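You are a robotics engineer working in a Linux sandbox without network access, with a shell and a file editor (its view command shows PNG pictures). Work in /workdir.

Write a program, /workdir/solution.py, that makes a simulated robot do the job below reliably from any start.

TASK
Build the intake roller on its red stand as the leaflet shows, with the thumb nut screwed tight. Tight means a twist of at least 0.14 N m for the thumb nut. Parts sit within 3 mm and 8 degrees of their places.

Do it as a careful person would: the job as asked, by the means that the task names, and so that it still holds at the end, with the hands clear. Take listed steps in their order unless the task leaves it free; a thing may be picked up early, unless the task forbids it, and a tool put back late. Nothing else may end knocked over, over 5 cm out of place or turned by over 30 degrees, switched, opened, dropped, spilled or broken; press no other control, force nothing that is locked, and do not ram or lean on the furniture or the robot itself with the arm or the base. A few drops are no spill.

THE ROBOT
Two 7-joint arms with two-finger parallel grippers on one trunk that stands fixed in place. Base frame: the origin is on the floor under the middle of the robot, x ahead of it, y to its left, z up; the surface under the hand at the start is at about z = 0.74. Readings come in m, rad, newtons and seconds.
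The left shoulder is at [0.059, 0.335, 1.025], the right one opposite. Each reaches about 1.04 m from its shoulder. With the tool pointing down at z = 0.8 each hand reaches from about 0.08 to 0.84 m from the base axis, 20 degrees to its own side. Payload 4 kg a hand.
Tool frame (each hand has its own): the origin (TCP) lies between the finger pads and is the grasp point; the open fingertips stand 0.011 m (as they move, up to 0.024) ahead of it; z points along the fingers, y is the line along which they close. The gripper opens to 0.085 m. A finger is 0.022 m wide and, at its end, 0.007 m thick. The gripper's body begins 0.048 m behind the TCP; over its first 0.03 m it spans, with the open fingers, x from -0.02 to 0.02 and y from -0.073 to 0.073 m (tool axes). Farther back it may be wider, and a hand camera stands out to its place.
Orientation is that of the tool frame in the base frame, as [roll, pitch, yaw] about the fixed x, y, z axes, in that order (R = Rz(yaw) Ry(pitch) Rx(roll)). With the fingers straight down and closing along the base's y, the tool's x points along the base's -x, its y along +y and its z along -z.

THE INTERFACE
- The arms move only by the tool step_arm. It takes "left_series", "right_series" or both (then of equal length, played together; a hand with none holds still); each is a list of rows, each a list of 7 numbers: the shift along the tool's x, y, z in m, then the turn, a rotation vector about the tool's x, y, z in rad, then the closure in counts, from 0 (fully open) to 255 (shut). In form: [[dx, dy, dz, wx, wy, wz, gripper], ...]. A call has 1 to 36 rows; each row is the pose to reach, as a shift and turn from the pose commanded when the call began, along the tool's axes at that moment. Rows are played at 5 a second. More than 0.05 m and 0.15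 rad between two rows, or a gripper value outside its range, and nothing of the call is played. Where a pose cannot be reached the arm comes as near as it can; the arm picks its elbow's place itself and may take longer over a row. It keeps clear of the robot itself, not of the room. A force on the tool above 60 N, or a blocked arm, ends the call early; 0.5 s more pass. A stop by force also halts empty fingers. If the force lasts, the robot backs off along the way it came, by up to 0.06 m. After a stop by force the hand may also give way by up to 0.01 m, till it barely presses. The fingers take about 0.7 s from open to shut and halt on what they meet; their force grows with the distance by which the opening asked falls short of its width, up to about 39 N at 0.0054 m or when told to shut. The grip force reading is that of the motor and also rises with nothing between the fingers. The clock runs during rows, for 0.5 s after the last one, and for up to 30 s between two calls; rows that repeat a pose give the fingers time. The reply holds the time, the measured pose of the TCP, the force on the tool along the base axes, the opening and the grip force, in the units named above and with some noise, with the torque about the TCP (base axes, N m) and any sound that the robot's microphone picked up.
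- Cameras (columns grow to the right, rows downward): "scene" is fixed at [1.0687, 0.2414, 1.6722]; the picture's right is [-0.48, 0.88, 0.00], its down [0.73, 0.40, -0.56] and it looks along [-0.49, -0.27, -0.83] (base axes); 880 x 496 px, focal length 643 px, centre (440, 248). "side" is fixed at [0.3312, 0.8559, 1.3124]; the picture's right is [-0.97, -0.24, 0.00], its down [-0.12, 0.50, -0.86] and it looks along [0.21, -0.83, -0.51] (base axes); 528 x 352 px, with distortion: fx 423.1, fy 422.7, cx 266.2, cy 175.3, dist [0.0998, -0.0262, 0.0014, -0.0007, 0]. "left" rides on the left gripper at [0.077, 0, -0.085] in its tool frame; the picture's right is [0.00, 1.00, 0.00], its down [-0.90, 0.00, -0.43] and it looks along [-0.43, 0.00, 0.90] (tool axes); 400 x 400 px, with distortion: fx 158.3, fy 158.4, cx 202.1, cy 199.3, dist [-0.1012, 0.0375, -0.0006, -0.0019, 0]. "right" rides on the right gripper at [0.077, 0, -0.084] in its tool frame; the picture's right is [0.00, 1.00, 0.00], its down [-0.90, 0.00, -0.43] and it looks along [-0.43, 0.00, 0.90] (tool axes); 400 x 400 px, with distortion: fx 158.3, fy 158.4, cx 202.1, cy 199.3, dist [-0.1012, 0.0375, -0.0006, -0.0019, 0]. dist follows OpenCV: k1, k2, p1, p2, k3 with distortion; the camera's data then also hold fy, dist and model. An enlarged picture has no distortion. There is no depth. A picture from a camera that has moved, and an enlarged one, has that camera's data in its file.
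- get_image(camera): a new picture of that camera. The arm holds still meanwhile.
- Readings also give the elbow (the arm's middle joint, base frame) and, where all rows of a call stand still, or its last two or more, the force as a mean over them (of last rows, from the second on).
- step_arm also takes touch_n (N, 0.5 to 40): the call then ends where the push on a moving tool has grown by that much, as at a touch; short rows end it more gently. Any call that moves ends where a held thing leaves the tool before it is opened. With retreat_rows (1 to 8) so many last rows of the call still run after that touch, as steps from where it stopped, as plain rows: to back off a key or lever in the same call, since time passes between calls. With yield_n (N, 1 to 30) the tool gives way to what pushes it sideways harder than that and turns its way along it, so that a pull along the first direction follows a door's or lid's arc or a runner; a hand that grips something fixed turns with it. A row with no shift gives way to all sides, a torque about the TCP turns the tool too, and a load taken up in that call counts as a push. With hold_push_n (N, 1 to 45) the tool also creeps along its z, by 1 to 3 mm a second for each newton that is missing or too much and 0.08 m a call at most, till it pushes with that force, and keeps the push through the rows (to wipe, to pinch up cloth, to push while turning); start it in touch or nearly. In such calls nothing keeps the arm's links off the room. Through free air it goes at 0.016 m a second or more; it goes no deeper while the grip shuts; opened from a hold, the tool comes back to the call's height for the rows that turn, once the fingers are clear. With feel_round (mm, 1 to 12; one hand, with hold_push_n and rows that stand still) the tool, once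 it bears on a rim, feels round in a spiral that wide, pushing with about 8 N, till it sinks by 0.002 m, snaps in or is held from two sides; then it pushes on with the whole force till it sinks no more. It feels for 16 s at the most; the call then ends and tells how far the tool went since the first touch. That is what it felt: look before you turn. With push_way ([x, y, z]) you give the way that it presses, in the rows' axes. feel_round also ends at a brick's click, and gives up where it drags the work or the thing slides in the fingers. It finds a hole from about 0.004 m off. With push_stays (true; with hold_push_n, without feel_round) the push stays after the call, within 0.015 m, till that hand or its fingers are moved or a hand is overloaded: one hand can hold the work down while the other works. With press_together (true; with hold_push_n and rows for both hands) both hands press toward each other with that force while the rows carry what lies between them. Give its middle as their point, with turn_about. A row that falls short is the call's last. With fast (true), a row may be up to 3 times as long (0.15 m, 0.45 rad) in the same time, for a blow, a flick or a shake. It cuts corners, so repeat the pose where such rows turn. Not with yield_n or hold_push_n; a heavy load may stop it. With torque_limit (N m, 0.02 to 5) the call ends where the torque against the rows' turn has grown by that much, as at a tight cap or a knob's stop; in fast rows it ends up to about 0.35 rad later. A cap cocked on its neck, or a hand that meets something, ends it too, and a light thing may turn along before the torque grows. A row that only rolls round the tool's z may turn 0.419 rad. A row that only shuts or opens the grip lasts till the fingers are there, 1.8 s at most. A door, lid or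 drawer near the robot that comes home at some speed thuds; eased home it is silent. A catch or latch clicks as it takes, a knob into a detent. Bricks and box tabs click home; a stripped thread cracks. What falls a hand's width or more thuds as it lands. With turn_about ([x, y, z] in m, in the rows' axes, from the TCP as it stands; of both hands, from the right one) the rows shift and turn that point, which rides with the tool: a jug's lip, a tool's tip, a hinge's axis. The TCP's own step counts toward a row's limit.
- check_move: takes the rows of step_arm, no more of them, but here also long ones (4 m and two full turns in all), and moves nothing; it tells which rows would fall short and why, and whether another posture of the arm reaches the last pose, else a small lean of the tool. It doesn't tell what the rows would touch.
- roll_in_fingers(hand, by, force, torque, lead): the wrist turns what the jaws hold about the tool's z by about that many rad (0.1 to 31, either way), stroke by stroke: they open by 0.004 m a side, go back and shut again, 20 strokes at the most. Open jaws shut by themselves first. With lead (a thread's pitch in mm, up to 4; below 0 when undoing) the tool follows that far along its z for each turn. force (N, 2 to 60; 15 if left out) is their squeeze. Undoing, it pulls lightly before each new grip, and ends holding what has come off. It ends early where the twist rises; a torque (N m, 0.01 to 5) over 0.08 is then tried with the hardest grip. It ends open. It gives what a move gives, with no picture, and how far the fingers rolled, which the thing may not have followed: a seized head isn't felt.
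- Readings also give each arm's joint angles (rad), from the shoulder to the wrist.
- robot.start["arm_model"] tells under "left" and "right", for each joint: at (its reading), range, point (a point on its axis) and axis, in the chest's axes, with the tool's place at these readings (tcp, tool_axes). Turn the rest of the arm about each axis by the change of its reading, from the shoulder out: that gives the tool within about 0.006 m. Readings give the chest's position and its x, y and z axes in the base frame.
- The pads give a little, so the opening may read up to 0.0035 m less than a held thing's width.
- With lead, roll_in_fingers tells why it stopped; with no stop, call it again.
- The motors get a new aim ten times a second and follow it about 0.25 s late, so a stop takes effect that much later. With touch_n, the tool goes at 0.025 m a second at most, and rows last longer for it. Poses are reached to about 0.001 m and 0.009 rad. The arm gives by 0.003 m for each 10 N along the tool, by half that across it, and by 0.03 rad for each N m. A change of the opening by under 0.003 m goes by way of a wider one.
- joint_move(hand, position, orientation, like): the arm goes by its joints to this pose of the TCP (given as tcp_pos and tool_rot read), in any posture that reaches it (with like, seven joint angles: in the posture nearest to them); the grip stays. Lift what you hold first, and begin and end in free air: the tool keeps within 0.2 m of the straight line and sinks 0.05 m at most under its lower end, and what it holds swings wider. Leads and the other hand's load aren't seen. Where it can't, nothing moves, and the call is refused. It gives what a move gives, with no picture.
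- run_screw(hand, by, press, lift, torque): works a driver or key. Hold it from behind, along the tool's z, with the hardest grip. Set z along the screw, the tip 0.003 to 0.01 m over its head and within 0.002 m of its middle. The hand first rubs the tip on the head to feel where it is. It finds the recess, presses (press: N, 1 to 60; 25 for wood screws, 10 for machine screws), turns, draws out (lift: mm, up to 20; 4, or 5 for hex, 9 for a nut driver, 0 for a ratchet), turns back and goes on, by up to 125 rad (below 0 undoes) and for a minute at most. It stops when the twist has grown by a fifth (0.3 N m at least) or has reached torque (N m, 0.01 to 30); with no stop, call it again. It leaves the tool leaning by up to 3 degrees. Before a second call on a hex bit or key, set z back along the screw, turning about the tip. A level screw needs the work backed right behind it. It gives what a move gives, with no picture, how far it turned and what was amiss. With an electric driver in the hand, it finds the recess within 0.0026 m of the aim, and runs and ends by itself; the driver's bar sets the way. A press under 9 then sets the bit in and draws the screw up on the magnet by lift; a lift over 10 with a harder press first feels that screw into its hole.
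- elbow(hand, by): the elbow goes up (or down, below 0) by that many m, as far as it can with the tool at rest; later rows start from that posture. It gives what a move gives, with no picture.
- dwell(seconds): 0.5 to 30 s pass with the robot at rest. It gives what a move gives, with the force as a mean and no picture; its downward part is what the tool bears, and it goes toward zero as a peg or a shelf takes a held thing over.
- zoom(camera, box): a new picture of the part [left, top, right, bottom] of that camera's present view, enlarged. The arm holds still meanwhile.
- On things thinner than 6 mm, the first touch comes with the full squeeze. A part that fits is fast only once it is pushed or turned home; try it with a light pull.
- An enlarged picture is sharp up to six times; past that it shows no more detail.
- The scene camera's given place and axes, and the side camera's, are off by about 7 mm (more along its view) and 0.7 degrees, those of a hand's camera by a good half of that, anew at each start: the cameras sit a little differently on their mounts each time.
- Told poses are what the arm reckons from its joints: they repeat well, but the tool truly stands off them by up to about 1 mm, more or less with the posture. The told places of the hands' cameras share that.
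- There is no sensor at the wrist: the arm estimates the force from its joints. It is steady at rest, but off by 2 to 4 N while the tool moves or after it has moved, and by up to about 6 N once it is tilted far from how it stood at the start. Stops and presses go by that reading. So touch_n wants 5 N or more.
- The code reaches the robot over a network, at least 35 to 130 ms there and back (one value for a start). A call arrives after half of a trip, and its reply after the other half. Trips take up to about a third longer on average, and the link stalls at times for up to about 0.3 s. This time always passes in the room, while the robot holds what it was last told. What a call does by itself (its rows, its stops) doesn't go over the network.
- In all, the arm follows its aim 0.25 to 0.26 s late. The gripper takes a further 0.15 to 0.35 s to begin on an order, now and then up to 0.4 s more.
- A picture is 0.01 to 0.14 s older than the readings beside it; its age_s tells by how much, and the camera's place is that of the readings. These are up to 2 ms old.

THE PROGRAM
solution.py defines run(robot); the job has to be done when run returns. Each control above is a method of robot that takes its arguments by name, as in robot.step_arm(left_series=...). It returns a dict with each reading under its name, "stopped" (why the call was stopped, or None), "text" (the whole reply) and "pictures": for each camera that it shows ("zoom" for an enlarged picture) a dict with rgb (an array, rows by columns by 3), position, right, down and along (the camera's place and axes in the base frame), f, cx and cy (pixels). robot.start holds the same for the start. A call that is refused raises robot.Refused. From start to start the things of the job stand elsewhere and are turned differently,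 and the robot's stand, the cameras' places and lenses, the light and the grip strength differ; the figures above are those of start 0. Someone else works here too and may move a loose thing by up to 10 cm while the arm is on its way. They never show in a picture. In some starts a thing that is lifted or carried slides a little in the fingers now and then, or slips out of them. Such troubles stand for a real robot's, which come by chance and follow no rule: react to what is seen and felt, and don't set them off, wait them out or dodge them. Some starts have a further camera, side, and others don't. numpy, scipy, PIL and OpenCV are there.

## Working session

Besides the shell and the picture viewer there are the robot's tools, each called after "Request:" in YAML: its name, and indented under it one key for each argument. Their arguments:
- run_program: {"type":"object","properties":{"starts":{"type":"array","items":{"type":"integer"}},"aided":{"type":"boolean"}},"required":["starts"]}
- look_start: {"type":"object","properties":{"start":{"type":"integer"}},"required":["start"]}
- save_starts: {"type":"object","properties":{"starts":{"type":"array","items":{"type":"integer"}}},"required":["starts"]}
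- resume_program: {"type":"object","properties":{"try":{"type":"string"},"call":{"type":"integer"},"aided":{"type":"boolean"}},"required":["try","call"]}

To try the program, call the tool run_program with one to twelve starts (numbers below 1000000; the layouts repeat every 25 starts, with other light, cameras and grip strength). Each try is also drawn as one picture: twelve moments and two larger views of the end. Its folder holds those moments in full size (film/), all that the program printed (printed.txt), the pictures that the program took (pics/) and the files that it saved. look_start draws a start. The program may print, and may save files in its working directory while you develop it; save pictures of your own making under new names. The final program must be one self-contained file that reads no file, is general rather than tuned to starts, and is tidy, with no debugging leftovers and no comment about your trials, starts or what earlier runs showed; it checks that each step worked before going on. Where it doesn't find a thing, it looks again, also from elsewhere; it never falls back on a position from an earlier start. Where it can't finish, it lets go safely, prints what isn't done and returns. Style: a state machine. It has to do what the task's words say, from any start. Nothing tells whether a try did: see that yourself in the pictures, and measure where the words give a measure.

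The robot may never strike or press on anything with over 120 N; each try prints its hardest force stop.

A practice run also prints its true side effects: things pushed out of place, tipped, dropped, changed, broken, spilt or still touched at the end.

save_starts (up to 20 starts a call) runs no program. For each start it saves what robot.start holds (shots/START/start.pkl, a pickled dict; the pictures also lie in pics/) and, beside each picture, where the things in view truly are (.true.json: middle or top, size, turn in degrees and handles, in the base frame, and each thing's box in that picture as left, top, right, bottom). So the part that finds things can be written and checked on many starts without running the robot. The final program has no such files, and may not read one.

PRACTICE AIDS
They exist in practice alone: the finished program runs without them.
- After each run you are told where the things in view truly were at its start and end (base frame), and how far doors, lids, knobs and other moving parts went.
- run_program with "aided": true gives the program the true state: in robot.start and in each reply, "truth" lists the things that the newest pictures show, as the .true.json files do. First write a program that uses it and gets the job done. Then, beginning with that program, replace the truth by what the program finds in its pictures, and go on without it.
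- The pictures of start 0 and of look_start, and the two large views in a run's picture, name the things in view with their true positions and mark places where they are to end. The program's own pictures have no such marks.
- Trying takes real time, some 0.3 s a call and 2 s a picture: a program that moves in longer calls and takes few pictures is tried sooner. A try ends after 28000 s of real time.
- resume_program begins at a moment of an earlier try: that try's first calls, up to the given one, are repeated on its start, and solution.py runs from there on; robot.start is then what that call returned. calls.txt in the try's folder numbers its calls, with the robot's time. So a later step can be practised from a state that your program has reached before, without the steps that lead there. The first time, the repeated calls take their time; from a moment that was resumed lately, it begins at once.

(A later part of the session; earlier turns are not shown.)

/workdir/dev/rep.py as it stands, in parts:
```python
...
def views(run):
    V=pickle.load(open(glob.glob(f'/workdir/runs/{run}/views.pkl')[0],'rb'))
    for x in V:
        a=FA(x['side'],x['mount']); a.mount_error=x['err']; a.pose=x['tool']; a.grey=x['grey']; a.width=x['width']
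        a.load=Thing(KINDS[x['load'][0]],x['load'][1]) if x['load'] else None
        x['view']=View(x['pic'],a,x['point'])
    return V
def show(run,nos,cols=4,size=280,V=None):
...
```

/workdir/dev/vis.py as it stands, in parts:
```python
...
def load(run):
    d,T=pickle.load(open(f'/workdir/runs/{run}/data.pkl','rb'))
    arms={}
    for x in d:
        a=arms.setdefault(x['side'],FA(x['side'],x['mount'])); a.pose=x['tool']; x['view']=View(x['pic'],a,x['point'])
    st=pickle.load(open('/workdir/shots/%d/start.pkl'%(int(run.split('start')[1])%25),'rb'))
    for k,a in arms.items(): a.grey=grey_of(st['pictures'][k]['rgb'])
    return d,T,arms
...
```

View /workdir/runs/017_start1/film.png

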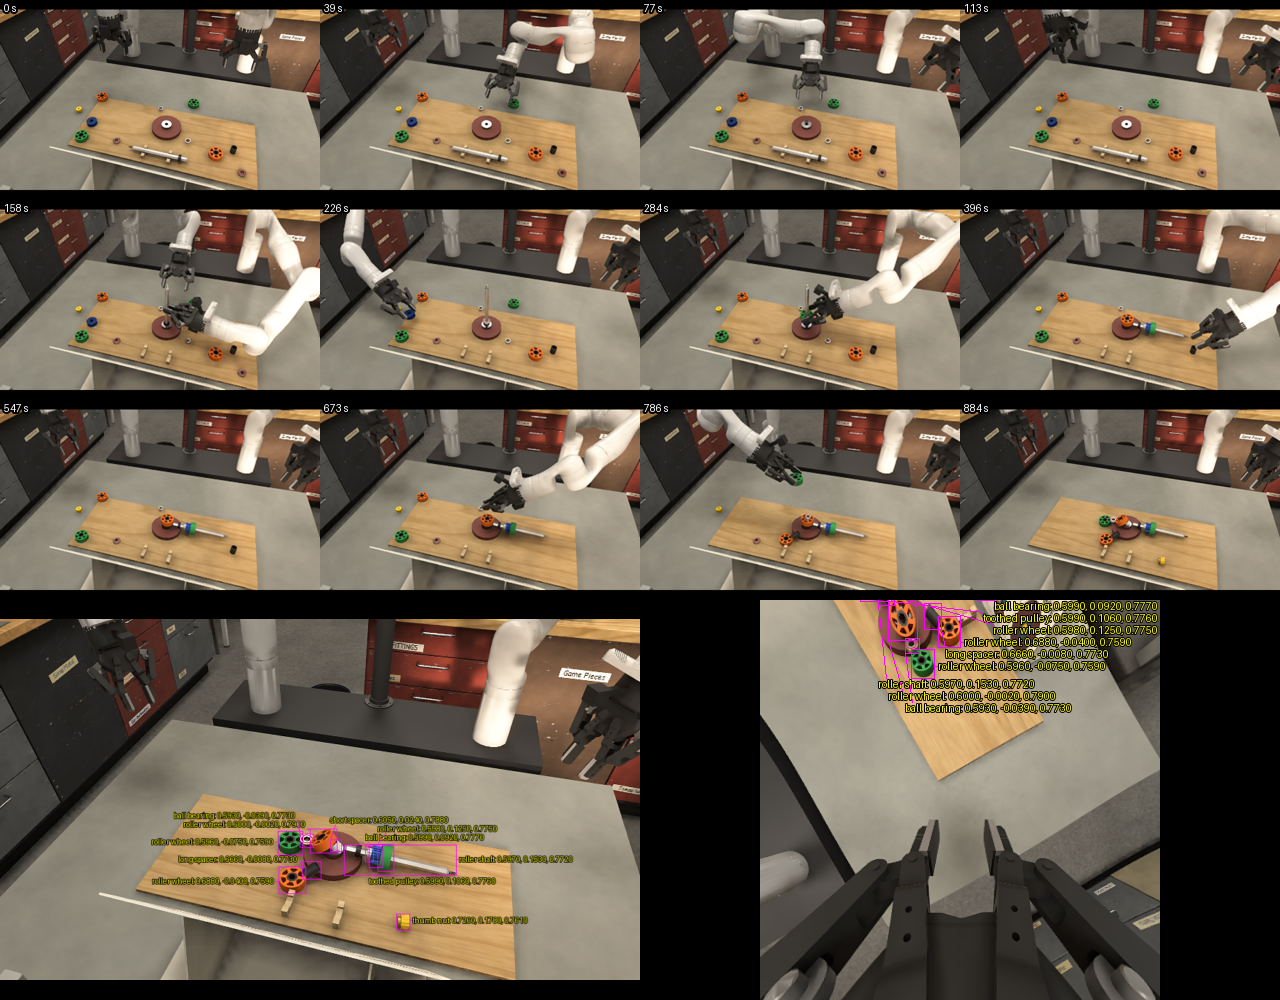

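```bash
cd /workdir && awk '/^GRIP short spacer real 418/,/^CHOOSE orange/' runs/017_start1/log.txt | cut -c1-260; echo; echo == 4; awk '/^APPROACH short spacer real 424/,0' runs/017_start4/log.txt | grep -v '^  #' | grep -v '^  fit' | cut -c1-420 | head -50
```

```text
GRIP short spacer real 418 call 190 left cost 0.3 tilt 54 head -76>-90 open 37
  #191 step_ l 1 t 301.0 [648.4,123.4,820.1] F [-2.,3.,-3.] w 36.0 q [-0.61,1.31,-1.08,1.54,0.18,0.48,1.36]  
  #192 step_ l 10 t 303.6 [648.3,122.9,774.8] F [-3.,1.,0.] w 36.0 q [-0.6,1.4,-1.06,1.52,0.22,0.44,1.41]  
  #193 step_ l 1 t 305.0 [648.2,122.9,774.8] F [-2.,1.,0.] w 20.0 q [-0.6,1.4,-1.06,1.52,0.22,0.44,1.41]  
  #194 step_ l 4 t 306.4 [647.8,123.2,819.6] F [-3.,1.,-5.] w 20.0 q [-0.61,1.31,-1.08,1.54,0.19,0.48,1.36]  
CARRY short spacer real 426 call 194 
  #196 step_ l 6 t 309.4 [604.8,70.2,1009.8] F [-3.,1.,-4.] w 20.0 q [-0.53,1.05,-1.25,1.36,0.09,0.92,1.27]  
ALIGN short spacer real 429 call 196 
  fit v67 short spacer e 0.78 c 1.00 [604.3,57.9,984.3] lean 16.6
  sight_load [-0.5,-1.8,-5.2] [-0.,0.,1.2]
  fit v68 shaft e 0.47 c 0.07 [604.7,19.3,867.2] lean 0.4
  sight_shaft [0.,-1.4,-0.] [0.4,-0.,-0.]
LOWER short spacer real 434 call 199 
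  #200 step_ l 2 t 312.5 [605.2,31.3,1014.] F [-0.,1.,-1.] w 20.0 q [-0.45,1.04,-1.23,1.34,0.09,0.88,1.22]  
  #201 step_ l 11 t 315.3 [605.6,31.2,988.4] F [-2.,1.,6.] w 20.0 q [-0.45,1.08,-1.22,1.37,0.1,0.83,1.25]  
  #202 step_ l 25 t 316.7 [605.9,30.9,985.3] F [-2.,2.,-5.] w 20.4 q [-0.45,1.08,-1.21,1.38,0.1,0.83,1.25] stopped in row 4 (left hand): the force on the tool changed by as much as was asked; the commanded pose now lies on the row's line, as far along as the t
  #204 step_ l 5 t 319.3 [605.4,71.1,1015.8] F [-1.,-2.,-1.] w 20.4 q [-0.53,1.04,-1.24,1.35,0.08,0.93,1.27]  
ALIGN short spacer real 448 call 204 
  fit v69 short spacer e 0.67 c 0.96 [605.,60.5,991.1] lean 6.9
  sight_load [-0.2,1.4,0.] [-0.,-0.,0.2]
  fit v70 shaft e 0.15 c 0.00 [603.8,12.8,866.9] lean 4.7
  sight_shaft None
LOWER short spacer real 452 call 207 
  #208 step_ l 3 t 322.6 [606.5,30.8,1014.7] F [-3.,2.,-3.] w 20.4 q [-0.44,1.03,-1.22,1.34,0.08,0.88,1.23]  
  #209 step_ l 11 t 324.6 [606.7,30.6,1008.2] F [-3.,1.,-3.] w 20.0 q [-0.45,1.05,-1.22,1.35,0.08,0.86,1.24] stopped in row 7 (left hand): the force on the tool changed by as much as was asked; the commanded pose now lies on the row's line, as far along as the
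  #211 step_ l 4 t 327.0 [605.3,70.6,1014.8] F [-0.,0.,-3.] w 20.0 q [-0.53,1.04,-1.24,1.35,0.07,0.93,1.27]  
ALIGN short spacer real 462 call 211 
  fit v71 short spacer e 0.76 c 1.00 [605.1,59.6,993.5] lean 10.4
  sight_load [0.2,-1.1,0.] [-0.,-0.,0.4]
  fit v72 shaft e 0.18 c 0.00 [599.9,22.6,867.] lean 3.6
  sight_shaft None
LOWER short spacer real 467 call 214 
  #215 step_ l 2 t 330.1 [606.7,31.3,1014.6] F [-2.,1.,-4.] w 20.0 q [-0.46,1.01,-1.21,1.39,0.06,0.81,1.2]  
  #216 step_ l 11 t 332.9 [606.5,31.9,984.9] F [-2.,1.,-2.] w 20.0 q [-0.46,1.05,-1.19,1.43,0.08,0.76,1.23]  
  #217 step_ l 25 t 338.5 [605.3,31.9,863.1] F [-1.,2.,-1.] w 20.0 q [-0.44,1.26,-1.13,1.45,0.16,0.66,1.38]  
RELEASE short spacer real 478 call 218 
  #219 step_ l 1 t 340.4 [605.4,32.2,863.5] F [-1.,1.,-0.] w 20.0 q [-0.44,1.26,-1.13,1.45,0.16,0.66,1.38]  
  #220 step_ l 1 t 341.6 [605.4,32.2,863.5] F [-1.,1.,-1.] w 32.4 q [-0.44,1.26,-1.13,1.45,0.16,0.66,1.38]  
  #221 step_ l 4 t 342.9 [605.3,80.8,899.6] F [-1.,-1.,-4.] w 32.4 q [-0.54,1.21,-1.17,1.45,0.14,0.77,1.39]  
  fit v73 short spacer e 0.24 c 0.33 [604.7,20.,836.6] lean 0.0
  sight_on_shaft None touch -3.8
CHOOSE orange wheel real 483 call 223 

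== 4
APPROACH short spacer real 424 call 185 left cost 0.3 tilt 54 head -64>-90 open 37
GRIP short spacer real 434 call 191 left cost 0.3 tilt 54 head -64>-90 open 37
CARRY short spacer real 442 call 195 
ALIGN short spacer real 447 call 197 
  sight_load [-0.2,-1.3,-5.3] [0.,-0.,0.6]
  sight_shaft [-0.1,-0.2,0.] [0.1,-0.,0.]
LOWER short spacer real 451 call 200 
RELEASE short spacer real 470 call 204 
  sight_on_shaft 0.5 touch -3.9
CHOOSE orange wheel real 477 call 209 
APPROACH orange wheel real 482 call 210 left cost 0.3 tilt 54 head -75>-90 open 67
GRIP orange wheel real 490 call 215 left cost 0.3 tilt 54 head -75>-90 open 67
CARRY orange wheel real 499 call 219 
ALIGN orange wheel real 503 call 221 
  sight_load [-0.2,0.2,0.] [0.,-0.,-0.1]
  sight_shaft None
LOWER orange wheel real 507 call 224 
RELEASE orange wheel real 522 call 228 
  sight_on_shaft -0.0 touch 0.8
CHOOSE long spacer real 529 call 233 
APPROACH long spacer real 533 call 234 left cost 0.3 tilt 54 head -60>-90 open 37
CHOOSE long spacer real 542 call 240 
SURVEY long spacer real 545 call 241 
  loose [('ball ', '[653.,126.,753.]', 0), ('short', '[515.,97.,755.]', 0), ('long ', '[750.,169.,764.]', 0), ('orang', '[562.,-351.,755.]', 12), ('thumb', '[452.,-324.,750.]', 0), ('green', '[692.,-137.,759.]', 0)]
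CHOOSE long spacer real 589 call 269 
APPROACH long spacer real 590 call 269 left cost 0.3 tilt 54 head -68>-90 open 37
CHOOSE long spacer real 602 call 276 
APPROACH long spacer real 606 call 277 left cost 0.3 tilt 54 head -69>-90 open 37
CHOOSE long spacer real 614 call 283 
SURVEY long spacer real 617 call 284 
  loose [('short', '[515.,97.,755.]', 0), ('ball ', '[653.,126.,753.]', 0), ('long ', '[750.,169.,764.]', 0), ('orang', '[562.,-352.,755.]', 12), ('thumb', '[452.,-325.,750.]', 0), ('green', '[692.,-137.,759.]', 0)]
CHOOSE long spacer real 660 call 312 
APPROACH long spacer real 661 call 312 left cost 0.3 tilt 54 head -60>-90 open 37
CHOOSE long spacer real 668 call 317 
SURVEY long spacer real 670 call 318 
  loose [('short', '[514.,96.,755.]', 0), ('ball ', '[655.,126.,753.]', 0), ('long ', '[751.,169.,764.]', 0), ('orang', '[562.,-352.,755.]', 12), ('thumb', '[452.,-325.,750.]', 0), ('green', '[692.,-137.,759.]', 0)]
CHOOSE long spacer real 722 call 349 
APPROACH long spacer real 722 call 349 left cost 0.3 tilt 54 head -60>-90 open 37
CHOOSE long spacer real 730 call 355 
APPROACH long spacer real 734 call 356 left cost 0.3 tilt 54 head -72>-90 open 37
CHOOSE long spacer real 743 call 362 
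SURVEY long spacer real 747 call 363 
  loose [('ball ', '[654.,126.,753.]', 0), ('short', '[515.,97.,755.]', 0), ('long ', '[751.,169.,764.]', 0), ('orang', '[562.,-351.,755.]', 12), ('thumb', '[452.,-324.,750.]', 0), ('green', '[692.,-137.,759.]', 0)]
CHOOSE long spacer real 791 call 390 
APPROACH long spacer real 792 call 390 left cost 0.3 tilt 54 head -60>-90 open 37
CHOOSE long spacer real 800 call 395 
SURVEY long spacer real 804 call 396 
  loose [('short', '[515.,97.,755.]', 0), ('ball ', '[654.,127.,753.]', 0), ('long ', '[750.,170.,764.]', 0), ('orang', '[562.,-352.,755.]', 12), ('thumb', '[452.,-325.,750.]', 0), ('green', '[692.,-138.,759.]', 0)]
CHOOSE long spacer real 856 call 426 
APPROACH long spacer real 857 call 426 left cost 0.3 tilt 54 head -63>-90 open 37
```

```bash
cd /workdir && cat dev/rep.py; for s in 1 8 15 3 9 4; do echo == $s; awk '/^ALIGN/{k=$2" "$3} /^RELEASE/{k="  rel"} /^  fit/{f=$2" "$(NF-6)" "$(NF-5)" "$(NF-4)" "$(NF-3)} /^  sight_/{print k, f, $0}' runs/017_start$s/log.txt | head -40 | paste - - - | sed 's/sight_//g; s/  */ /g' | cut -c1-230; done
```

```text
"""Views saved by dev/trace.py, rebuilt for offline tests."""
import sys,pickle,glob,numpy as np,cv2,time
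sys.path.insert(0,'/workdir/dev')
from vis import *
KINDS={k.name:k for k in (*LEAFLET_ORDER,HUB)}
def views(run):
    V=pickle.load(open(glob.glob(f'/workdir/runs/{run}/views.pkl')[0],'rb'))
    for x in V:
        a=FA(x['side'],x['mount']); a.mount_error=x['err']; a.pose=x['tool']; a.grey=x['grey']; a.width=x['width']
        a.load=Thing(KINDS[x['load'][0]],x['load'][1]) if x['load'] else None
        x['view']=View(x['pic'],a,x['point'])
    return V
def show(run,nos,cols=4,size=280,V=None):
    V=V or views(run); ims=[]
    for n in nos:
        x=V[n]
        if x['fits']:
            f=x['fits'][-1]; ims.append(draw(x['view'],FIGURES[KINDS[f[0]]],f[1],size=size,label='%d %s %.2f %.2f'%(n,f[0][:9],f[2],f[3])))
        else:
            im=cv2.resize(x['pic']['rgb'],(size,size),interpolation=cv2.INTER_AREA); cv2.putText(im,str(n),(3,14),0,0.45,(255,255,0),1); ims.append(im)
    mont(ims,cols,'/workdir/dev/m1.png',rgb=True)
if __name__=='__main__': show(sys.argv[1],[int(n) for n in sys.argv[2:]])
== 1
shaft real v45 e 0.71 c 0.22 load [1.,3.5,-1.9] [-0.6,0.1,-0.8]	 rel v46 e 0.57 c 0.87 on_shaft 2.2 touch -0.9	ball bearing v49 e 0.79 c 1.00 load [-0.7,0.5,0.] [0.,0.,0.4]
ball bearing v50 e 0.50 c 0.00 shaft [-0.2,-1.2,-0.] [0.4,-0.1,-0.]	 rel v51 e 0.57 c 0.75 on_shaft 2.7 touch 0.1	toothed pulley v54 e 0.85 c 1.00 load [0.3,0.3,0.] [0.,-0.,-0.2]
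toothed pulley v55 e 0.34 c 0.00 shaft [0.3,0.3,-0.] [-0.1,0.1,-0.]	 rel v56 e 0.65 c 0.83 on_shaft 0.3 touch -0.3	green wheel v60 e 0.76 c 0.79 load [-0.6,-0.4,0.] [0.,-0.,-0.]
green wheel v61 e 0.28 c 0.00 shaft None	 rel v62 e 0.58 c 0.80 on_shaft 0.5 touch 0.5	short spacer v67 e 0.78 c 1.00 load [-0.5,-1.8,-5.2] [-0.,0.,1.2]
short spacer v68 e 0.47 c 0.07 shaft [0.,-1.4,-0.] [0.4,-0.,-0.]	short spacer v69 e 0.67 c 0.96 load [-0.2,1.4,0.] [-0.,-0.,0.2]	short spacer v70 e 0.15 c 0.00 shaft None
short spacer v71 e 0.76 c 1.00 load [0.2,-1.1,0.] [-0.,-0.,0.4]	short spacer v72 e 0.18 c 0.00 shaft None	 rel v73 e 0.24 c 0.33 on_shaft None touch -3.8
orange wheel v79 e 0.79 c 0.90 load [-0.7,-0.3,0.] [-0.,-0.,-0.3]	orange wheel v80 e 0.18 c 0.00 shaft None	 rel v81 e 0.26 c 0.35 on_shaft None touch -3.5
long spacer v271 e 0.68 c 0.16 load [-0.6,3.6,0.] [-0.,0.,0.1]	long spacer v272 e 0.22 c 0.30 shaft None	 rel v273 e 0.35 c 0.39 on_shaft None touch -3.9
orange wheel v276 e 0.81 c 0.96 load [0.4,0.1,0.] [-0.,0.,0.2]	orange wheel v277 e 0.29 c 0.00 shaft None	 rel v278 e 0.24 c 0.20 on_shaft None touch -3.6
short spacer v282 e 0.79 c 1.00 load [-0.6,-1.3,0.] [-0.,0.,0.]	short spacer v283 e 0.22 c 0.33 shaft None	 rel v284 e 0.21 c 0.00 on_shaft None touch -3.8
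green wheel v287 e 0.78 c 0.74 load [0.3,0.2,0.] [-0.,0.,0.]	green wheel v288 e 0.27 c 0.02 shaft None	 rel v289 e 0.28 c 0.02 on_shaft None touch -3.7
ball bearing v292 e 0.85 c 1.00 load [0.3,-0.2,0.] [-0.,0.,-0.1]	ball bearing v293 e 0.20 c 0.00 shaft None	 rel v294 e 0.21 c 0.08 on_shaft None touch -3.9
thumb nut v297 e 0.76 c 0.49 load [-0.,-1.,0.] [-0.,0.,-0.]	thumb nut v298 e 0.19 c 0.00 shaft None	 rel v299 e 0.28 c 0.00 on_shaft None touch -4.2
 rel v300 e 0.24 c 0.00 on_shaft None touch 6.0		
== 8
shaft real v47 e 0.67 c 0.51 load [0.1,1.6,-2.1] [0.1,-0.,-0.1]	 rel v48 e 0.64 c 0.79 on_shaft 0.7 touch -0.8	ball bearing v52 e 0.81 c 1.00 load [-0.2,0.,0.] [-0.,0.,-0.4]
ball bearing v53 e 0.46 c 0.12 shaft [0.1,-0.2,-0.] [0.1,0.,0.]	 rel v54 e 0.62 c 0.75 on_shaft 0.2 touch 0.9	toothed pulley v57 e 0.84 c 1.00 load [-0.1,0.4,0.] [0.,0.,-0.3]
toothed pulley v58 e 0.27 c 0.00 shaft None	 rel v59 e 0.66 c 0.79 on_shaft 1.5 touch 0.3	green wheel v65 e 0.77 c 0.81 load [-0.1,-0.2,0.] [0.,-0.,0.3]
green wheel v66 e 0.23 c 0.00 shaft None	 rel v67 e 0.63 c 0.84 on_shaft -0.0 touch 0.5	short spacer v70 e 0.75 c 1.00 load [0.8,-1.9,-5.8] [-0.,0.,0.8]
short spacer v71 e 0.48 c 0.33 shaft [0.4,-0.4,0.] [0.1,0.1,-0.]	 rel v72 e 0.61 c 0.77 on_shaft -0.3 touch -3.9	orange wheel v75 e 0.77 c 0.97 load [-0.1,0.1,0.] [-0.,-0.,0.1]
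orange wheel v76 e 0.22 c 0.00 shaft None	 rel v77 e 0.67 c 0.86 on_shaft -0.5 touch 0.5	long spacer v83 e 0.74 c 0.28 load [0.,-0.4,0.] [-0.,0.,0.5]
long spacer v84 e 0.37 c 0.00 shaft [0.5,-0.3,0.] [0.1,0.1,0.]	 rel v85 e 0.59 c 0.33 on_shaft -0.9 touch -0.2	orange wheel v88 e 0.77 c 0.94 load [-0.1,0.4,0.] [0.,-0.,0.1]
orange wheel v89 e 0.22 c 0.04 shaft None	 rel v90 e 0.67 c 0.88 on_shaft -0.2 touch -0.2	short spacer v93 e 0.72 c 0.96 load [0.5,1.5,-6.5] [0.,0.,-0.6]
short spacer v94 e 0.43 c 0.00 shaft [-0.1,0.7,0.] [-0.2,-0.,0.]	short spacer v95 e 0.76 c 1.00 load [-0.5,-2.,0.] [0.,-0.,-1.1]	short spacer v96 e 0.42 c 0.00 shaft [-0.1,0.5,0.] [-0.2,-0.,-0.]
short spacer v97 e 0.74 c 1.00 load [0.,-0.1,0.] [0.,-0.,-1.1]	short spacer v98 e 0.41 c 0.00 shaft [0.1,0.8,0.] [-0.2,0.,0.]	 rel v99 e 0.65 c 0.36 on_shaft 1.1 touch -3.4
green wheel v102 e 0.77 c 0.83 load [-0.7,-1.2,0.] [-0.,0.,-3.9]	green wheel v103 e 0.22 c 0.00 shaft None	 rel v104 e 0.72 c 0.90 on_shaft -0.7 touch -0.6
ball bearing v107 e 0.84 c 1.00 load [-0.1,1.4,0.] [0.,0.,0.3]	ball bearing v108 e 0.37 c 0.00 shaft [0.3,-0.3,0.] [0.1,0.1,-0.]	 rel v109 e 0.77 c 0.95 on_shaft -1.0 touch 0.9
thumb nut v112 e 0.80 c 0.84 load [0.,0.3,0.] [0.,0.,-0.]	thumb nut v113 e 0.31 c 0.00 shaft [0.1,1.4,-0.] [-0.4,0.,-0.]	 rel v114 e 0.81 c 1.00 on_shaft -1.5 touch 0.6
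 rel v115 e 0.78 c 1.00 on_shaft -0.2 touch 6.0		
== 15
shaft real v51 e 0.65 c 0.48 load [0.1,2.5,6.6] [1.3,-0.,1.]	 rel v52 e 0.63 c 0.80 on_shaft -0.3 touch 1.9	ball bearing v55 e 0.82 c 1.00 load [-0.4,0.2,0.] [0.,-0.,-0.3]
ball bearing v56 e 0.52 c 1.00 shaft [0.2,0.4,-0.] [-0.1,0.1,0.]	 rel v57 e 0.65 c 0.77 on_shaft 0.1 touch -0.1	toothed pulley v60 e 0.81 c 1.00 load [-0.4,-0.8,0.] [-0.,0.,-0.7]
toothed pulley v61 e 0.38 c 0.00 shaft [0.2,0.1,0.] [-0.,0.,0.]	 rel v62 e 0.67 c 0.83 on_shaft 0.3 touch 0.6	green wheel v65 e 0.77 c 0.80 load [-0.4,-0.3,0.] [-0.,0.,-0.1]
green wheel v66 e 0.26 c 0.00 shaft None	 rel v67 e 0.63 c 0.83 on_shaft -1.2 touch -0.2	short spacer v71 e 0.75 c 0.97 load [0.4,-0.1,0.] [-0.,0.,0.8]
short spacer v72 e 0.56 c 1.00 shaft [0.7,0.2,0.] [-0.,0.2,0.]	 rel v73 e 0.66 c 0.79 on_shaft -0.3 touch -0.2	orange wheel v76 e 0.78 c 0.97 load [-0.4,-0.4,0.] [-0.,-0.,-0.2]
orange wheel v77 e 0.18 c 0.00 shaft None	 rel v78 e 0.67 c 0.87 on_shaft -1.2 touch 0.1	long spacer v83 e 0.76 c 0.27 load [0.6,-0.8,0.] [0.,0.,-0.]
long spacer v84 e 0.39 c 0.14 shaft [0.5,0.1,0.] [-0.,0.1,-0.]	long spacer v85 e 0.73 c 0.50 load [-0.4,-1.7,-6.1] [0.,-0.,0.]	long spacer v86 e 0.40 c 0.00 shaft [0.5,0.2,0.] [-0.1,0.2,0.]
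long spacer v87 e 0.77 c 0.27 load [0.2,-0.,0.] [0.,-0.,0.]	long spacer v88 e 0.39 c 0.14 shaft [0.6,0.4,0.] [-0.1,0.2,-0.]	long spacer v89 e 0.75 c 0.31 load [-0.4,-0.3,0.] [-0.,-0.,-0.]
long spacer v90 e 0.39 c 0.13 shaft [0.3,0.1,0.] [-0.,0.1,0.]	long spacer v91 e 0.77 c 0.36 load [0.4,-0.1,0.] [-0.,-0.,0.]	long spacer v92 e 0.41 c 0.13 shaft [0.6,0.1,0.] [-0.,0.2,-0.]
long spacer v93 e 0.77 c 0.26 load [0.,0.4,0.] [0.,0.,0.]	long spacer v94 e 0.42 c 0.33 shaft [0.6,-0.,0.] [0.,0.2,-0.]	long spacer v119 e 0.77 c 0.30 load [0.3,-1.4,0.] [-0.,-0.,0.]
long spacer v120 e 0.41 c 0.00 shaft [0.4,0.1,0.] [-0.,0.1,0.]	 rel v121 e 0.62 c 0.35 on_shaft -0.9 touch -0.5	orange wheel v124 e 0.78 c 0.93 load [0.,1.,0.] [0.,0.,0.5]
orange wheel v125 e 0.26 c 0.00 shaft None	 rel v126 e 0.65 c 0.91 on_shaft -1.0 touch -0.8	short spacer v130 e 0.82 c 0.45 load [-0.4,-0.,0.] [-0.,-0.,0.]
short spacer v131 e 0.31 c 0.00 shaft [0.1,0.2,0.] [-0.1,0.,-0.]	 rel v132 e 0.69 c 0.44 on_shaft 0.6 touch 1.3	green wheel v136 e 0.77 c 0.95 load [-0.1,1.,0.] [0.,0.,0.7]
green wheel v137 e 0.22 c 0.00 shaft None		
== 3
shaft real v48 e 0.62 c 0.34 load [0.1,-2.7,2.6] [-1.7,-0.1,0.1]	 rel v49 e 0.54 c 0.56 on_shaft -7.3 touch -1.3	ball bearing v52 e 0.71 c 1.00 load [-0.4,1.,-4.8] [12.8,3.1,1.9]
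ball bearing v53 e 0.49 c 0.00 shaft [0.3,0.1,-0.] [-0.,0.1,-0.]	 rel v54 e 0.62 c 0.79 on_shaft 0.3 touch 0.4	toothed pulley v59 e 0.83 c 1.00 load [-0.2,-0.6,0.] [0.,0.,-0.5]
toothed pulley v60 e 0.39 c 0.00 shaft [-5.7,0.6,-0.1] [-0.2,-1.8,-0.]	toothed pulley v61 e 0.81 c 1.00 load [-0.,0.1,0.] [0.,-0.,-0.]	toothed pulley v62 e 0.42 c 0.00 shaft [-0.,1.1,0.] [-0.3,-0.,0.]
 rel v63 e 0.67 c 0.83 on_shaft 1.2 touch -0.1	green wheel v66 e 0.78 c 0.78 load [-0.2,-0.,0.] [0.,-0.,-0.3]	green wheel v67 e 0.31 c 0.00 shaft [0.1,2.1,-0.] [-0.6,0.,0.]
 rel v68 e 0.64 c 0.80 on_shaft -0.6 touch 0.4	short spacer v71 e 0.79 c 0.98 load [-0.1,1.1,-5.1] [0.,0.,-2.2]	short spacer v72 e 0.49 c 0.71 shaft [-0.1,1.,-0.] [-0.3,-0.,-0.]
 rel v73 e 0.67 c 0.49 on_shaft 1.5 touch -4.6	orange wheel v79 e 0.77 c 0.93 load [-0.1,-0.5,0.] [0.,0.,-0.5]	orange wheel v80 e 0.21 c 0.00 shaft None
 rel v81 e 0.67 c 0.87 on_shaft -1.3 touch -0.8	long spacer v86 e 0.76 c 0.13 load [0.1,-0.2,0.] [-0.,0.,-0.]	long spacer v87 e 0.42 c 0.00 shaft [0.5,0.3,0.] [-0.1,0.1,-0.]
 rel v88 e 0.63 c 0.35 on_shaft -0.7 touch -0.7	orange wheel v91 e 0.79 c 0.93 load [-0.,0.4,0.] [-0.,0.,0.2]	orange wheel v92 e 0.32 c 0.00 shaft [3.9,-8.2,-0.2] [2.6,1.2,0.]
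orange wheel v93 e 0.78 c 0.89 load [0.,0.,0.] [0.,-0.,0.]	orange wheel v94 e 0.31 c 0.00 shaft [0.2,1.9,-0.] [-0.6,0.1,-0.]	 rel v95 e 0.64 c 0.90 on_shaft -1.3 touch -0.3
short spacer v100 e 0.78 c 1.00 load [0.4,2.3,-5.] [-0.,-0.,-0.]	short spacer v101 e 0.46 c 0.00 shaft [0.,0.6,0.] [-0.2,0.,0.]	 rel v102 e 0.65 c 0.38 on_shaft -1.6 touch -4.8
green wheel v105 e 0.75 c 0.96 load [-0.1,0.3,0.] [0.,-0.,-0.]	green wheel v106 e 0.24 c 0.00 shaft None	 rel v107 e 0.71 c 0.89 on_shaft -1.7 touch -0.6
ball bearing v110 e 0.84 c 1.00 load [-0.1,0.1,0.] [0.,0.,-0.3]	ball bearing v111 e 0.37 c 0.00 shaft [0.,0.8,0.] [-0.3,0.,-0.]	 rel v112 e 0.78 c 0.96 on_shaft -0.7 touch -0.6
thumb nut v115 e 0.76 c 0.81 load [-0.,0.3,0.] [-0.,-0.,-0.]	thumb nut v116 e 0.38 c 0.00 shaft [0.,1.3,-0.] [-0.4,0.,-0.]	 rel v117 e 0.79 c 1.00 on_shaft -1.1 touch 0.0
 rel v118 e 0.73 c 0.96 on_shaft -0.6 touch 6.0		
== 9
shaft real v44 e 0.61 c 0.41 load [0.,-1.5,-1.6] [0.8,0.,0.]	 rel v45 e 0.66 c 0.83 on_shaft -0.6 touch 0.5	ball bearing v48 e 0.81 c 1.00 load [-0.1,0.2,0.] [0.,-0.,0.4]
ball bearing v49 e 0.48 c 0.00 shaft [0.4,0.4,0.] [-0.1,0.1,0.]	 rel v50 e 0.63 c 0.75 on_shaft -0.6 touch 0.3	toothed pulley v53 e 0.82 c 1.00 load [0.1,0.2,0.] [-0.,0.,0.4]
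toothed pulley v54 e 0.29 c 0.00 shaft None	 rel v55 e 0.62 c 0.83 on_shaft 2.1 touch -0.1	green wheel v58 e 0.78 c 0.82 load [-0.3,0.3,0.] [0.,-0.,-0.2]
green wheel v59 e 0.19 c 0.00 shaft None	 rel v60 e 0.64 c 0.81 on_shaft -0.8 touch 0.3	short spacer v63 e 0.75 c 0.89 load [0.9,-2.,-7.] [0.,-0.,0.5]
short spacer v64 e 0.55 c 0.00 shaft [0.7,0.2,-0.] [-0.1,0.2,-0.]	 rel v65 e 0.63 c 0.70 on_shaft -1.0 touch -3.8	orange wheel v69 e 0.79 c 0.94 load [-0.1,-0.4,0.] [0.,0.,-0.]
orange wheel v70 e 0.24 c 0.00 shaft None	 rel v71 e 0.66 c 0.86 on_shaft -1.1 touch 6.5	long spacer v74 e 0.74 c 0.21 load [-0.2,0.5,0.] [-0.,-0.,0.]
long spacer v75 e 0.43 c 0.00 shaft [0.4,0.3,-0.] [-0.1,0.1,-0.]	 rel v76 e 0.60 c 0.33 on_shaft -1.8 touch -0.2	orange wheel v79 e 0.78 c 0.92 load [0.,-0.1,0.] [-0.,-0.,-0.2]
orange wheel v80 e 0.17 c 0.00 shaft None	 rel v81 e 0.64 c 0.87 on_shaft -0.9 touch 0.4	short spacer v84 e 0.70 c 0.86 load [0.3,0.3,-6.3] [0.,-0.,-0.1]
short spacer v85 e 0.61 c 0.00 shaft [-0.1,0.5,0.] [-0.2,-0.,-0.]	 rel v86 e 0.60 c 0.53 on_shaft 2.3 touch -3.1	green wheel v89 e 0.76 c 0.74 load [-0.1,-0.3,0.] [0.,0.,-0.2]
green wheel v90 e 0.19 c 0.00 shaft None	 rel v91 e 0.60 c 0.83 on_shaft -0.0 touch 0.1	ball bearing v96 e 0.84 c 1.00 load [-0.5,0.7,0.] [-0.,-0.,-0.]
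ball bearing v97 e 0.37 c 0.00 shaft [0.5,-0.1,-0.] [0.,0.2,-0.]	 rel v98 e 0.80 c 0.92 on_shaft -1.0 touch 1.1	thumb nut v101 e 0.71 c 0.70 load [-0.3,-1.5,0.] [0.,0.,-0.]
thumb nut v102 e 0.28 c 0.00 shaft None	thumb nut v103 e 0.68 c 0.83 load [0.9,3.3,-4.] [0.,0.,-1.4]	thumb nut v104 e 0.29 c 0.00 shaft None
 rel v105 e 0.52 c 0.00 on_shaft None touch 4.0	 rel v106 e 0.52 c 0.00 on_shaft None touch 6.0	
== 4
shaft real v48 e 0.66 c 0.41 load [0.1,0.3,4.3] [3.1,-0.,-0.7]	 rel v49 e 0.67 c 0.83 on_shaft 0.1 touch 0.1	ball bearing v52 e 0.77 c 1.00 load [0.1,-0.6,-4.1] [-12.5,-3.3,0.7]
ball bearing v53 e 0.49 c 0.00 shaft [0.3,-0.4,-0.] [0.1,0.1,0.]	 rel v54 e 0.67 c 0.79 on_shaft -0.1 touch -0.3	toothed pulley v57 e 0.81 c 1.00 load [-0.1,-0.2,0.] [-0.,-0.,-0.3]
toothed pulley v58 e 0.34 c 0.00 shaft [0.2,1.4,-0.] [-0.4,0.1,0.]	 rel v59 e 0.66 c 0.83 on_shaft 0.9 touch 0.2	green wheel v62 e 0.79 c 0.89 load [-0.2,-0.,0.] [0.,0.,-0.4]
green wheel v63 e 0.32 c 0.00 shaft [0.8,-1.4,-0.] [0.4,0.2,-0.]	 rel v64 e 0.64 c 0.83 on_shaft -0.4 touch 0.2	short spacer v68 e 0.80 c 1.00 load [-0.2,-1.3,-5.3] [0.,-0.,0.6]
short spacer v69 e 0.51 c 0.04 shaft [-0.1,-0.2,0.] [0.1,-0.,0.]	 rel v70 e 0.69 c 0.71 on_shaft 0.5 touch -3.9	orange wheel v73 e 0.79 c 1.00 load [-0.2,0.2,0.] [0.,-0.,-0.1]
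orange wheel v74 e 0.25 c 0.00 shaft None	 rel v75 e 0.69 c 0.87 on_shaft -0.0 touch 0.8	
```

```bash
cd /workdir && python - <<'E'
import sys; sys.path.insert(0,'dev')
import rep
rep.show('017_start1',[67,68,69,70,60,61,54,55,49,50,71,72],cols=4,size=330)
E
```

```text
(no output)
```

View /workdir/dev/m1.png

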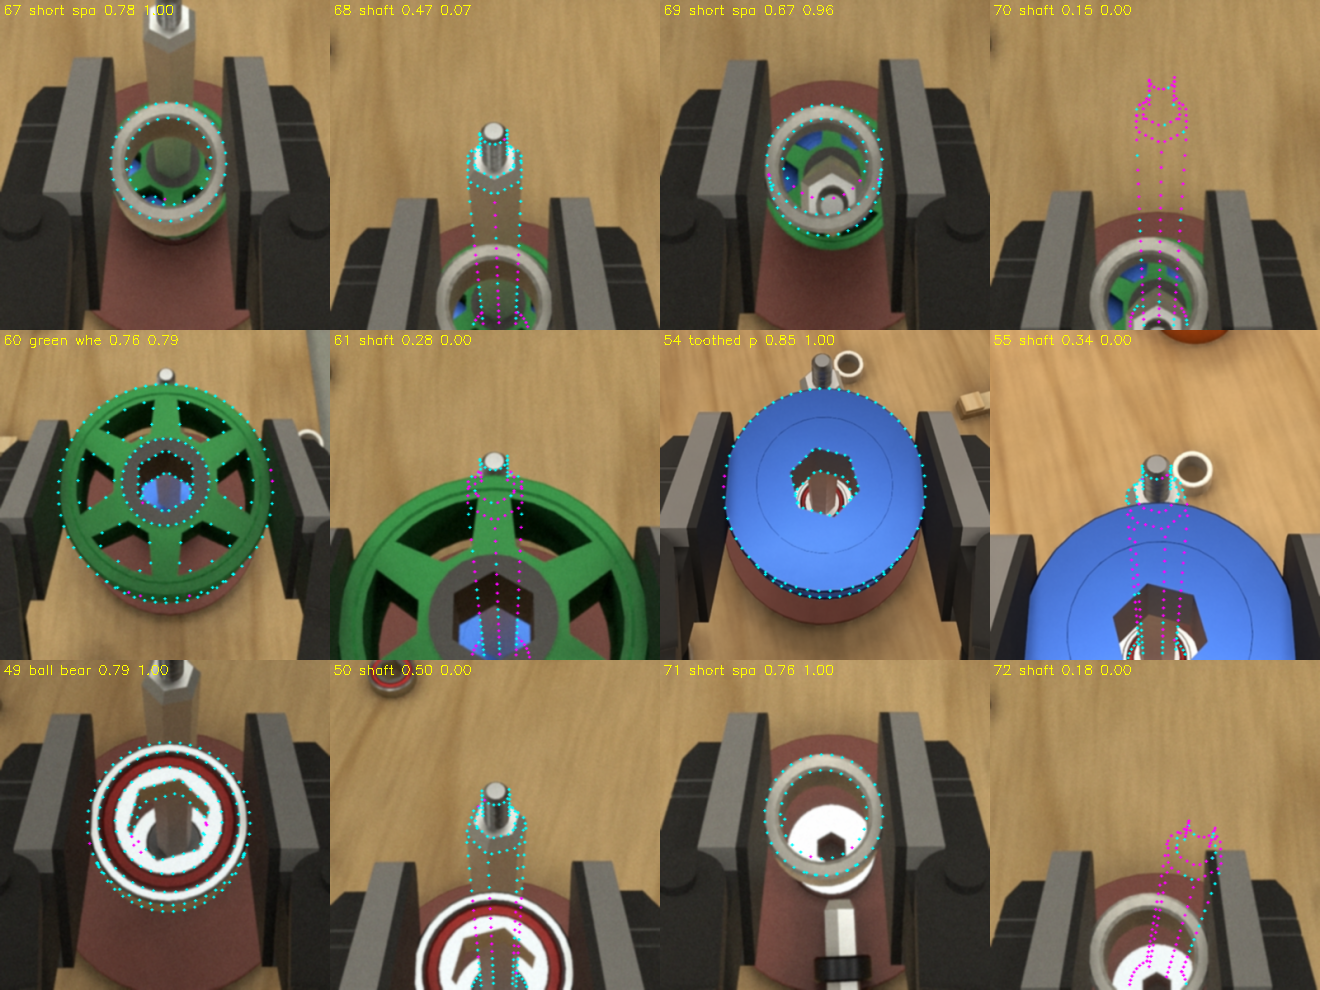

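```bash
cd /workdir && python - <<'E'
import sys; sys.path.insert(0,'dev')
import rep,cv2,numpy as np
rep.show('017_start15',[83,84,85,87,93,119],cols=6,size=260); a=cv2.imread('dev/m1.png')
rep.show('017_start9',[99,101,102,103,104,105],cols=6,size=260); b=cv2.imread('dev/m1.png')
V=rep.views('017_start4'); n=[i for i,x in enumerate(V) if x['state']=='approach' and x['fits'] and x['fits'][0][0]=='long spacer'][:6]; print(n)
rep.show('017_start4',n,cols=6,size=260,V=V); c=cv2.imread('dev/m1.png')
cv2.imwrite('dev/m1.png',np.vstack([a,b,c]))
E
awk '/^GRIP long spacer/,/^RECOVER/' runs/017_start15/log.txt | cut -c1-110 | head -42;  awk '/^GRIP thumb/,0' runs/017_start9/log.txt | cut -c1-150; python -c "
import json;d=json.load(open('shots/0/pics/000_scene.true.json' if __import__('os').path.exists('shots/0/pics/000_scene.true.json') else __import__('glob').glob('shots/*/pics/*scene*.true.json')[0]));print(str(d)[:700])"
```

```text
[76, 78, 97, 100, 101, 122]
GRIP long spacer real 534 call 245 left cost 0.3 tilt 54 head -102>-90 open 37
  #246 step_ l 1 t 383.5 [515.1,86.,821.8] F [2.,-2.,4.] w 36.3 q [-0.55,1.26,-1.03,1.62,0.05,0.74,1.7]  
  #247 step_ l 10 t 386.0 [515.2,85.4,776.5] F [3.,-2.,6.] w 36.3 q [-0.54,1.35,-0.99,1.61,0.09,0.69,1.74]  
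  #248 step_ l 1 t 387.4 [515.3,85.5,776.4] F [2.,-1.,5.] w 20.5 q [-0.54,1.35,-0.99,1.61,0.09,0.69,1.74]  
  #249 step_ l 4 t 388.8 [514.3,85.1,821.2] F [1.,-3.,2.] w 20.5 q [-0.55,1.26,-1.03,1.62,0.06,0.73,1.7]  
CARRY long spacer real 543 call 249 
  #251 step_ l 6 t 391.6 [604.7,21.,1011.1] F [1.,-1.,3.] w 20.5 q [-0.4,0.97,-1.08,1.34,-0.09,0.87,1.35]  
ALIGN long spacer real 547 call 251 
  fit v83 long spacer e 0.76 c 0.27 [605.2,9.3,995.3] lean 11.7
  sight_load [0.6,-0.8,0.] [0.,0.,-0.]
  fit v84 shaft e 0.39 c 0.14 [605.1,-29.5,867.1] lean 0.1
  sight_shaft [0.5,0.1,0.] [-0.,0.1,-0.]
LOWER long spacer real 552 call 254 
  #255 step_ l 2 t 394.6 [605.2,-18.4,1010.3] F [1.,-1.,4.] w 20.5 q [-0.31,0.97,-1.06,1.32,-0.09,0.82,1.31]  
  #256 step_ l 11 t 397.3 [604.9,-18.4,990.1] F [2.,-1.,3.] w 20.5 q [-0.32,1.,-1.06,1.35,-0.09,0.78,1.34] sto
  #258 step_ l 5 t 399.9 [603.8,20.9,1010.3] F [4.,-2.,5.] w 20.5 q [-0.4,0.98,-1.09,1.35,-0.1,0.87,1.35]  
ALIGN long spacer real 562 call 258 
  fit v85 long spacer e 0.73 c 0.50 [604.7,9.3,991.6] lean 10.4
  sight_load [-0.4,-1.7,-6.1] [0.,-0.,0.]
  fit v86 shaft e 0.40 c 0.00 [605.2,-29.5,867.1] lean 0.2
  sight_shaft [0.5,0.2,0.] [-0.1,0.2,0.]
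LOWER long spacer real 567 call 261 
  #262 step_ l 2 t 402.9 [605.2,-15.7,1016.6] F [2.,-1.,3.] w 20.5 q [-0.32,0.96,-1.07,1.31,-0.1,0.84,1.31]  
  #263 step_ l 11 t 405.6 [605.7,-16.5,990.1] F [0.,-1.,10.] w 20.5 q [-0.32,1.01,-1.06,1.35,-0.09,0.78,1.34] 
  #264 step_ l 18 t 406.9 [606.,-16.6,990.2] F [2.,-2.,5.] w 20.5 q [-0.32,1.01,-1.06,1.35,-0.09,0.78,1.34] st
  #266 step_ l 5 t 409.5 [605.3,23.6,1015.8] F [2.,-2.,2.] w 20.5 q [-0.4,0.97,-1.09,1.34,-0.1,0.88,1.35]  
ALIGN long spacer real 582 call 266 
  fit v87 long spacer e 0.77 c 0.27 [605.9,11.5,1000.2] lean 11.7
  sight_load [0.2,-0.,0.] [0.,-0.,0.]
  fit v88 shaft e 0.39 c 0.14 [605.2,-29.4,867.1] lean 0.2
  sight_shaft [0.6,0.4,0.] [-0.1,0.2,-0.]
LOWER long spacer real 586 call 269 
  #270 step_ l 2 t 412.7 [605.7,-16.3,1015.3] F [2.,-0.,4.] w 20.5 q [-0.33,0.95,-1.07,1.37,-0.12,0.76,1.28]  
  #271 step_ l 11 t 415.4 [605.9,-16.4,990.] F [3.,-1.,9.] w 20.5 q [-0.34,0.99,-1.06,1.4,-0.1,0.71,1.32]  
  #272 step_ l 18 t 416.7 [606.2,-17.1,990.2] F [2.,-2.,5.] w 20.5 q [-0.34,0.99,-1.06,1.4,-0.1,0.71,1.32] sto
  #274 step_ l 5 t 419.3 [603.1,23.3,1015.9] F [2.,-3.,2.] w 20.5 q [-0.42,0.95,-1.09,1.39,-0.11,0.81,1.33]  
ALIGN long spacer real 599 call 274 
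  fit v89 long spacer e 0.75 c 0.31 [604.,10.8,1000.2] lean 13.3
  sight_load [-0.4,-0.3,0.] [-0.,-0.,-0.]
  fit v90 shaft e 0.39 c 0.13 [605.,-29.5,867.1] lean 0.1
  sight_shaft [0.3,0.1,0.] [-0.,0.1,0.]
LOWER long spacer real 603 call 277 
GRIP thumb nut real 845 call 355 right cost 0.3 tilt 54 head 74>75 open 41
  #356 step_ r 1 t 550.2 [697.5,-264.9,822.2] F [2.,-2.,2.] w 41.2 q [-0.73,1.33,-1.01,1.26,0.04,0.81,1.59]  
  #357 step_ r 10 t 553.5 [697.3,-264.3,776.] F [1.,-1.,4.] w 41.2 q [-0.72,1.41,-1.,1.24,0.06,0.78,1.64]  
  #358 step_ r 1 t 554.9 [697.1,-264.3,776.9] F [1.,-1.,3.] w 23.6 q [-0.72,1.41,-1.,1.24,0.06,0.78,1.64]  
  #359 step_ r 4 t 556.2 [697.6,-264.2,820.9] F [1.,-1.,2.] w 23.6 q [-0.73,1.33,-1.01,1.25,0.04,0.81,1.59]  
CARRY thumb nut real 853 call 359 
  #361 step_ r 8 t 560.2 [643.2,-30.5,1009.8] F [2.,-0.,3.] w 23.6 q [-0.43,0.92,-1.06,1.46,-0.1,0.6,1.19]  
ALIGN thumb nut real 858 call 361 
  fit v101 thumb nut e 0.71 c 0.70 [645.5,-21.9,992.3] lean 0.4
  sight_load [-0.3,-1.5,0.] [0.,0.,-0.]
  fit v102 shaft e 0.28 c 0.00 [654.7,20.5,866.9] lean 0.6
  sight_shaft None
LOWER thumb nut real 863 call 364 
  #365 step_ r 3 t 564.1 [652.7,10.5,1010.1] F [4.,-0.,2.] w 23.6 q [-0.32,0.92,-1.02,1.4,-0.09,0.58,1.14]  
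  #366 step_ r 7 t 566.1 [653.9,10.9,1004.] F [2.,-0.,4.] w 23.6 q [-0.32,0.93,-1.02,1.4,-0.09,0.56,1.15] stopped in row 7 (right hand): the force on 
  #368 step_ r 4 t 568.5 [642.3,-27.6,1009.9] F [1.,0.,2.] w 23.6 q [-0.43,0.92,-1.06,1.47,-0.1,0.58,1.19]  
ALIGN thumb nut real 885 call 368 
  fit v103 thumb nut e 0.68 c 0.83 [646.,-16.,988.7] lean 13.8
  sight_load [0.9,3.3,-4.] [0.,0.,-1.4]
  fit v104 shaft e 0.29 c 0.00 [654.8,20.4,866.9] lean 0.6
  sight_shaft None
LOWER thumb nut real 890 call 371 
  #372 step_ r 2 t 571.4 [652.8,7.4,1013.6] F [2.,-2.,2.] w 23.6 q [-0.33,0.92,-1.02,1.4,-0.09,0.58,1.14]  
  #373 step_ r 7 t 573.6 [653.6,8.1,1004.2] F [2.,0.,3.] w 23.6 q [-0.33,0.93,-1.03,1.41,-0.09,0.55,1.15] stopped in row 7 (right hand): the force on 
RELEASE thumb nut real 906 call 374 
  #375 step_ r 1 t 575.4 [652.3,7.9,1004.1] F [2.,-0.,2.] w 23.6 q [-0.33,0.93,-1.02,1.41,-0.09,0.56,1.14]  
  #376 step_ r 1 t 576.5 [652.1,7.7,1003.6] F [1.,-1.,2.] w 37.6 q [-0.33,0.93,-1.02,1.41,-0.09,0.56,1.14]  ['heard: thud']
  #377 step_ r 3 t 577.7 [639.6,-39.2,1039.1] F [2.,-1.,1.] w 37.6 q [-0.45,0.87,-1.08,1.44,-0.11,0.65,1.16]  
  fit v105 thumb nut e 0.52 c 0.00 [654.4,19.7,953.7] lean 0.0
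  sight_on_shaft None touch 4.0
SCREW  real 922 call 379 
  #380 step_ r 11 t 582.8 [500.6,-418.6,999.5] F [0.,-2.,2.] w 37.6 q [-1.13,0.53,-0.97,1.66,0.02,1.04,1.3]  
  #381 step_ l 1 t 583.8 [499.9,420.,1000.5] F [1.,1.,-0.] w 37.2 q [-1.13,0.53,-0.97,1.66,0.01,1.05,1.3]  
  #382 step_ l 13 t 587.1 [654.6,19.7,1013.2] F [0.,0.,0.] w 37.2 q [0.46,1.13,-0.62,0.09,0.6,1.94,1.32]  
  #383 step_ l 3 t 588.2 [654.3,20.3,998.6] F [1.,0.,-0.] w 37.2 q [0.41,1.09,-0.64,0.26,0.58,1.83,1.26]  
  #384 roll_ l 0 t 590.9 [654.3,19.4,1001.1] F [0.,-0.,-1.] w 0.0 q [0.42,1.09,-0.64,0.24,0.58,1.85,1.26] the jaws are shut, and hold nothing ['finger
  #385 step_ l 1 t 592.2 [654.3,19.4,1000.9] F [0.,-2.,-0.] w 36.8 q [0.42,1.09,-0.64,0.24,0.58,1.85,1.26]  
  #386 step_ l 1 t 593.1 [654.5,19.1,1016.4] F [-1.,0.,-0.] w 36.8 q [0.47,1.15,-0.61,0.04,0.6,1.96,1.34]  
  fit v106 thumb nut e 0.52 c 0.00 [654.8,19.6,954.1] lean 0.0
  sight_on_shaft None touch 6.0
  #389 step_ l 13 t 598.0 [500.8,420.3,999.8] F [1.,2.,-1.] w 36.8 q [-1.1,0.5,-0.89,1.66,-0.05,1.04,1.36]  
END real 957
{'time_s': 0.0, 'things': [{'name': 'roller shaft', 'centre': [0.74, 0.02, 0.767], 'size': [0.025, 0.025, 0.22], 'yaw': 0.0, 'tilt': 90, 'foot_top_z': [0.755, 0.78], 'box': [353, 342, 481, 411]}, {'name': 'ball bearing', 'centre': [0.654, 0.401, 0.744], 'size': [0.029, 0.028, 0.009], 'yaw': 137.0, 'tilt': 0, 'foot_top_z': [0.74, 0.749], 'box': [662, 439, 683, 460]}, {'name': 'toothed pulley', 'centre': [0.755, -0.385, 0.749], 'size': [0.042, 0.042, 0.018], 'yaw': 62.0, 'tilt': 0, 'foot_top_z': [0.74, 0.758], 'box': [189, 267, 218, 294]}, {'name': 'roller wheel', 'centre': [0.657, 0.291, 0.759], 'size': [0.051, 0.05, 0.02], 'yaw': 102.0, 'tilt': 0, 'foot_top_z': [0.749, 0.769], 'box': [584, 3
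```

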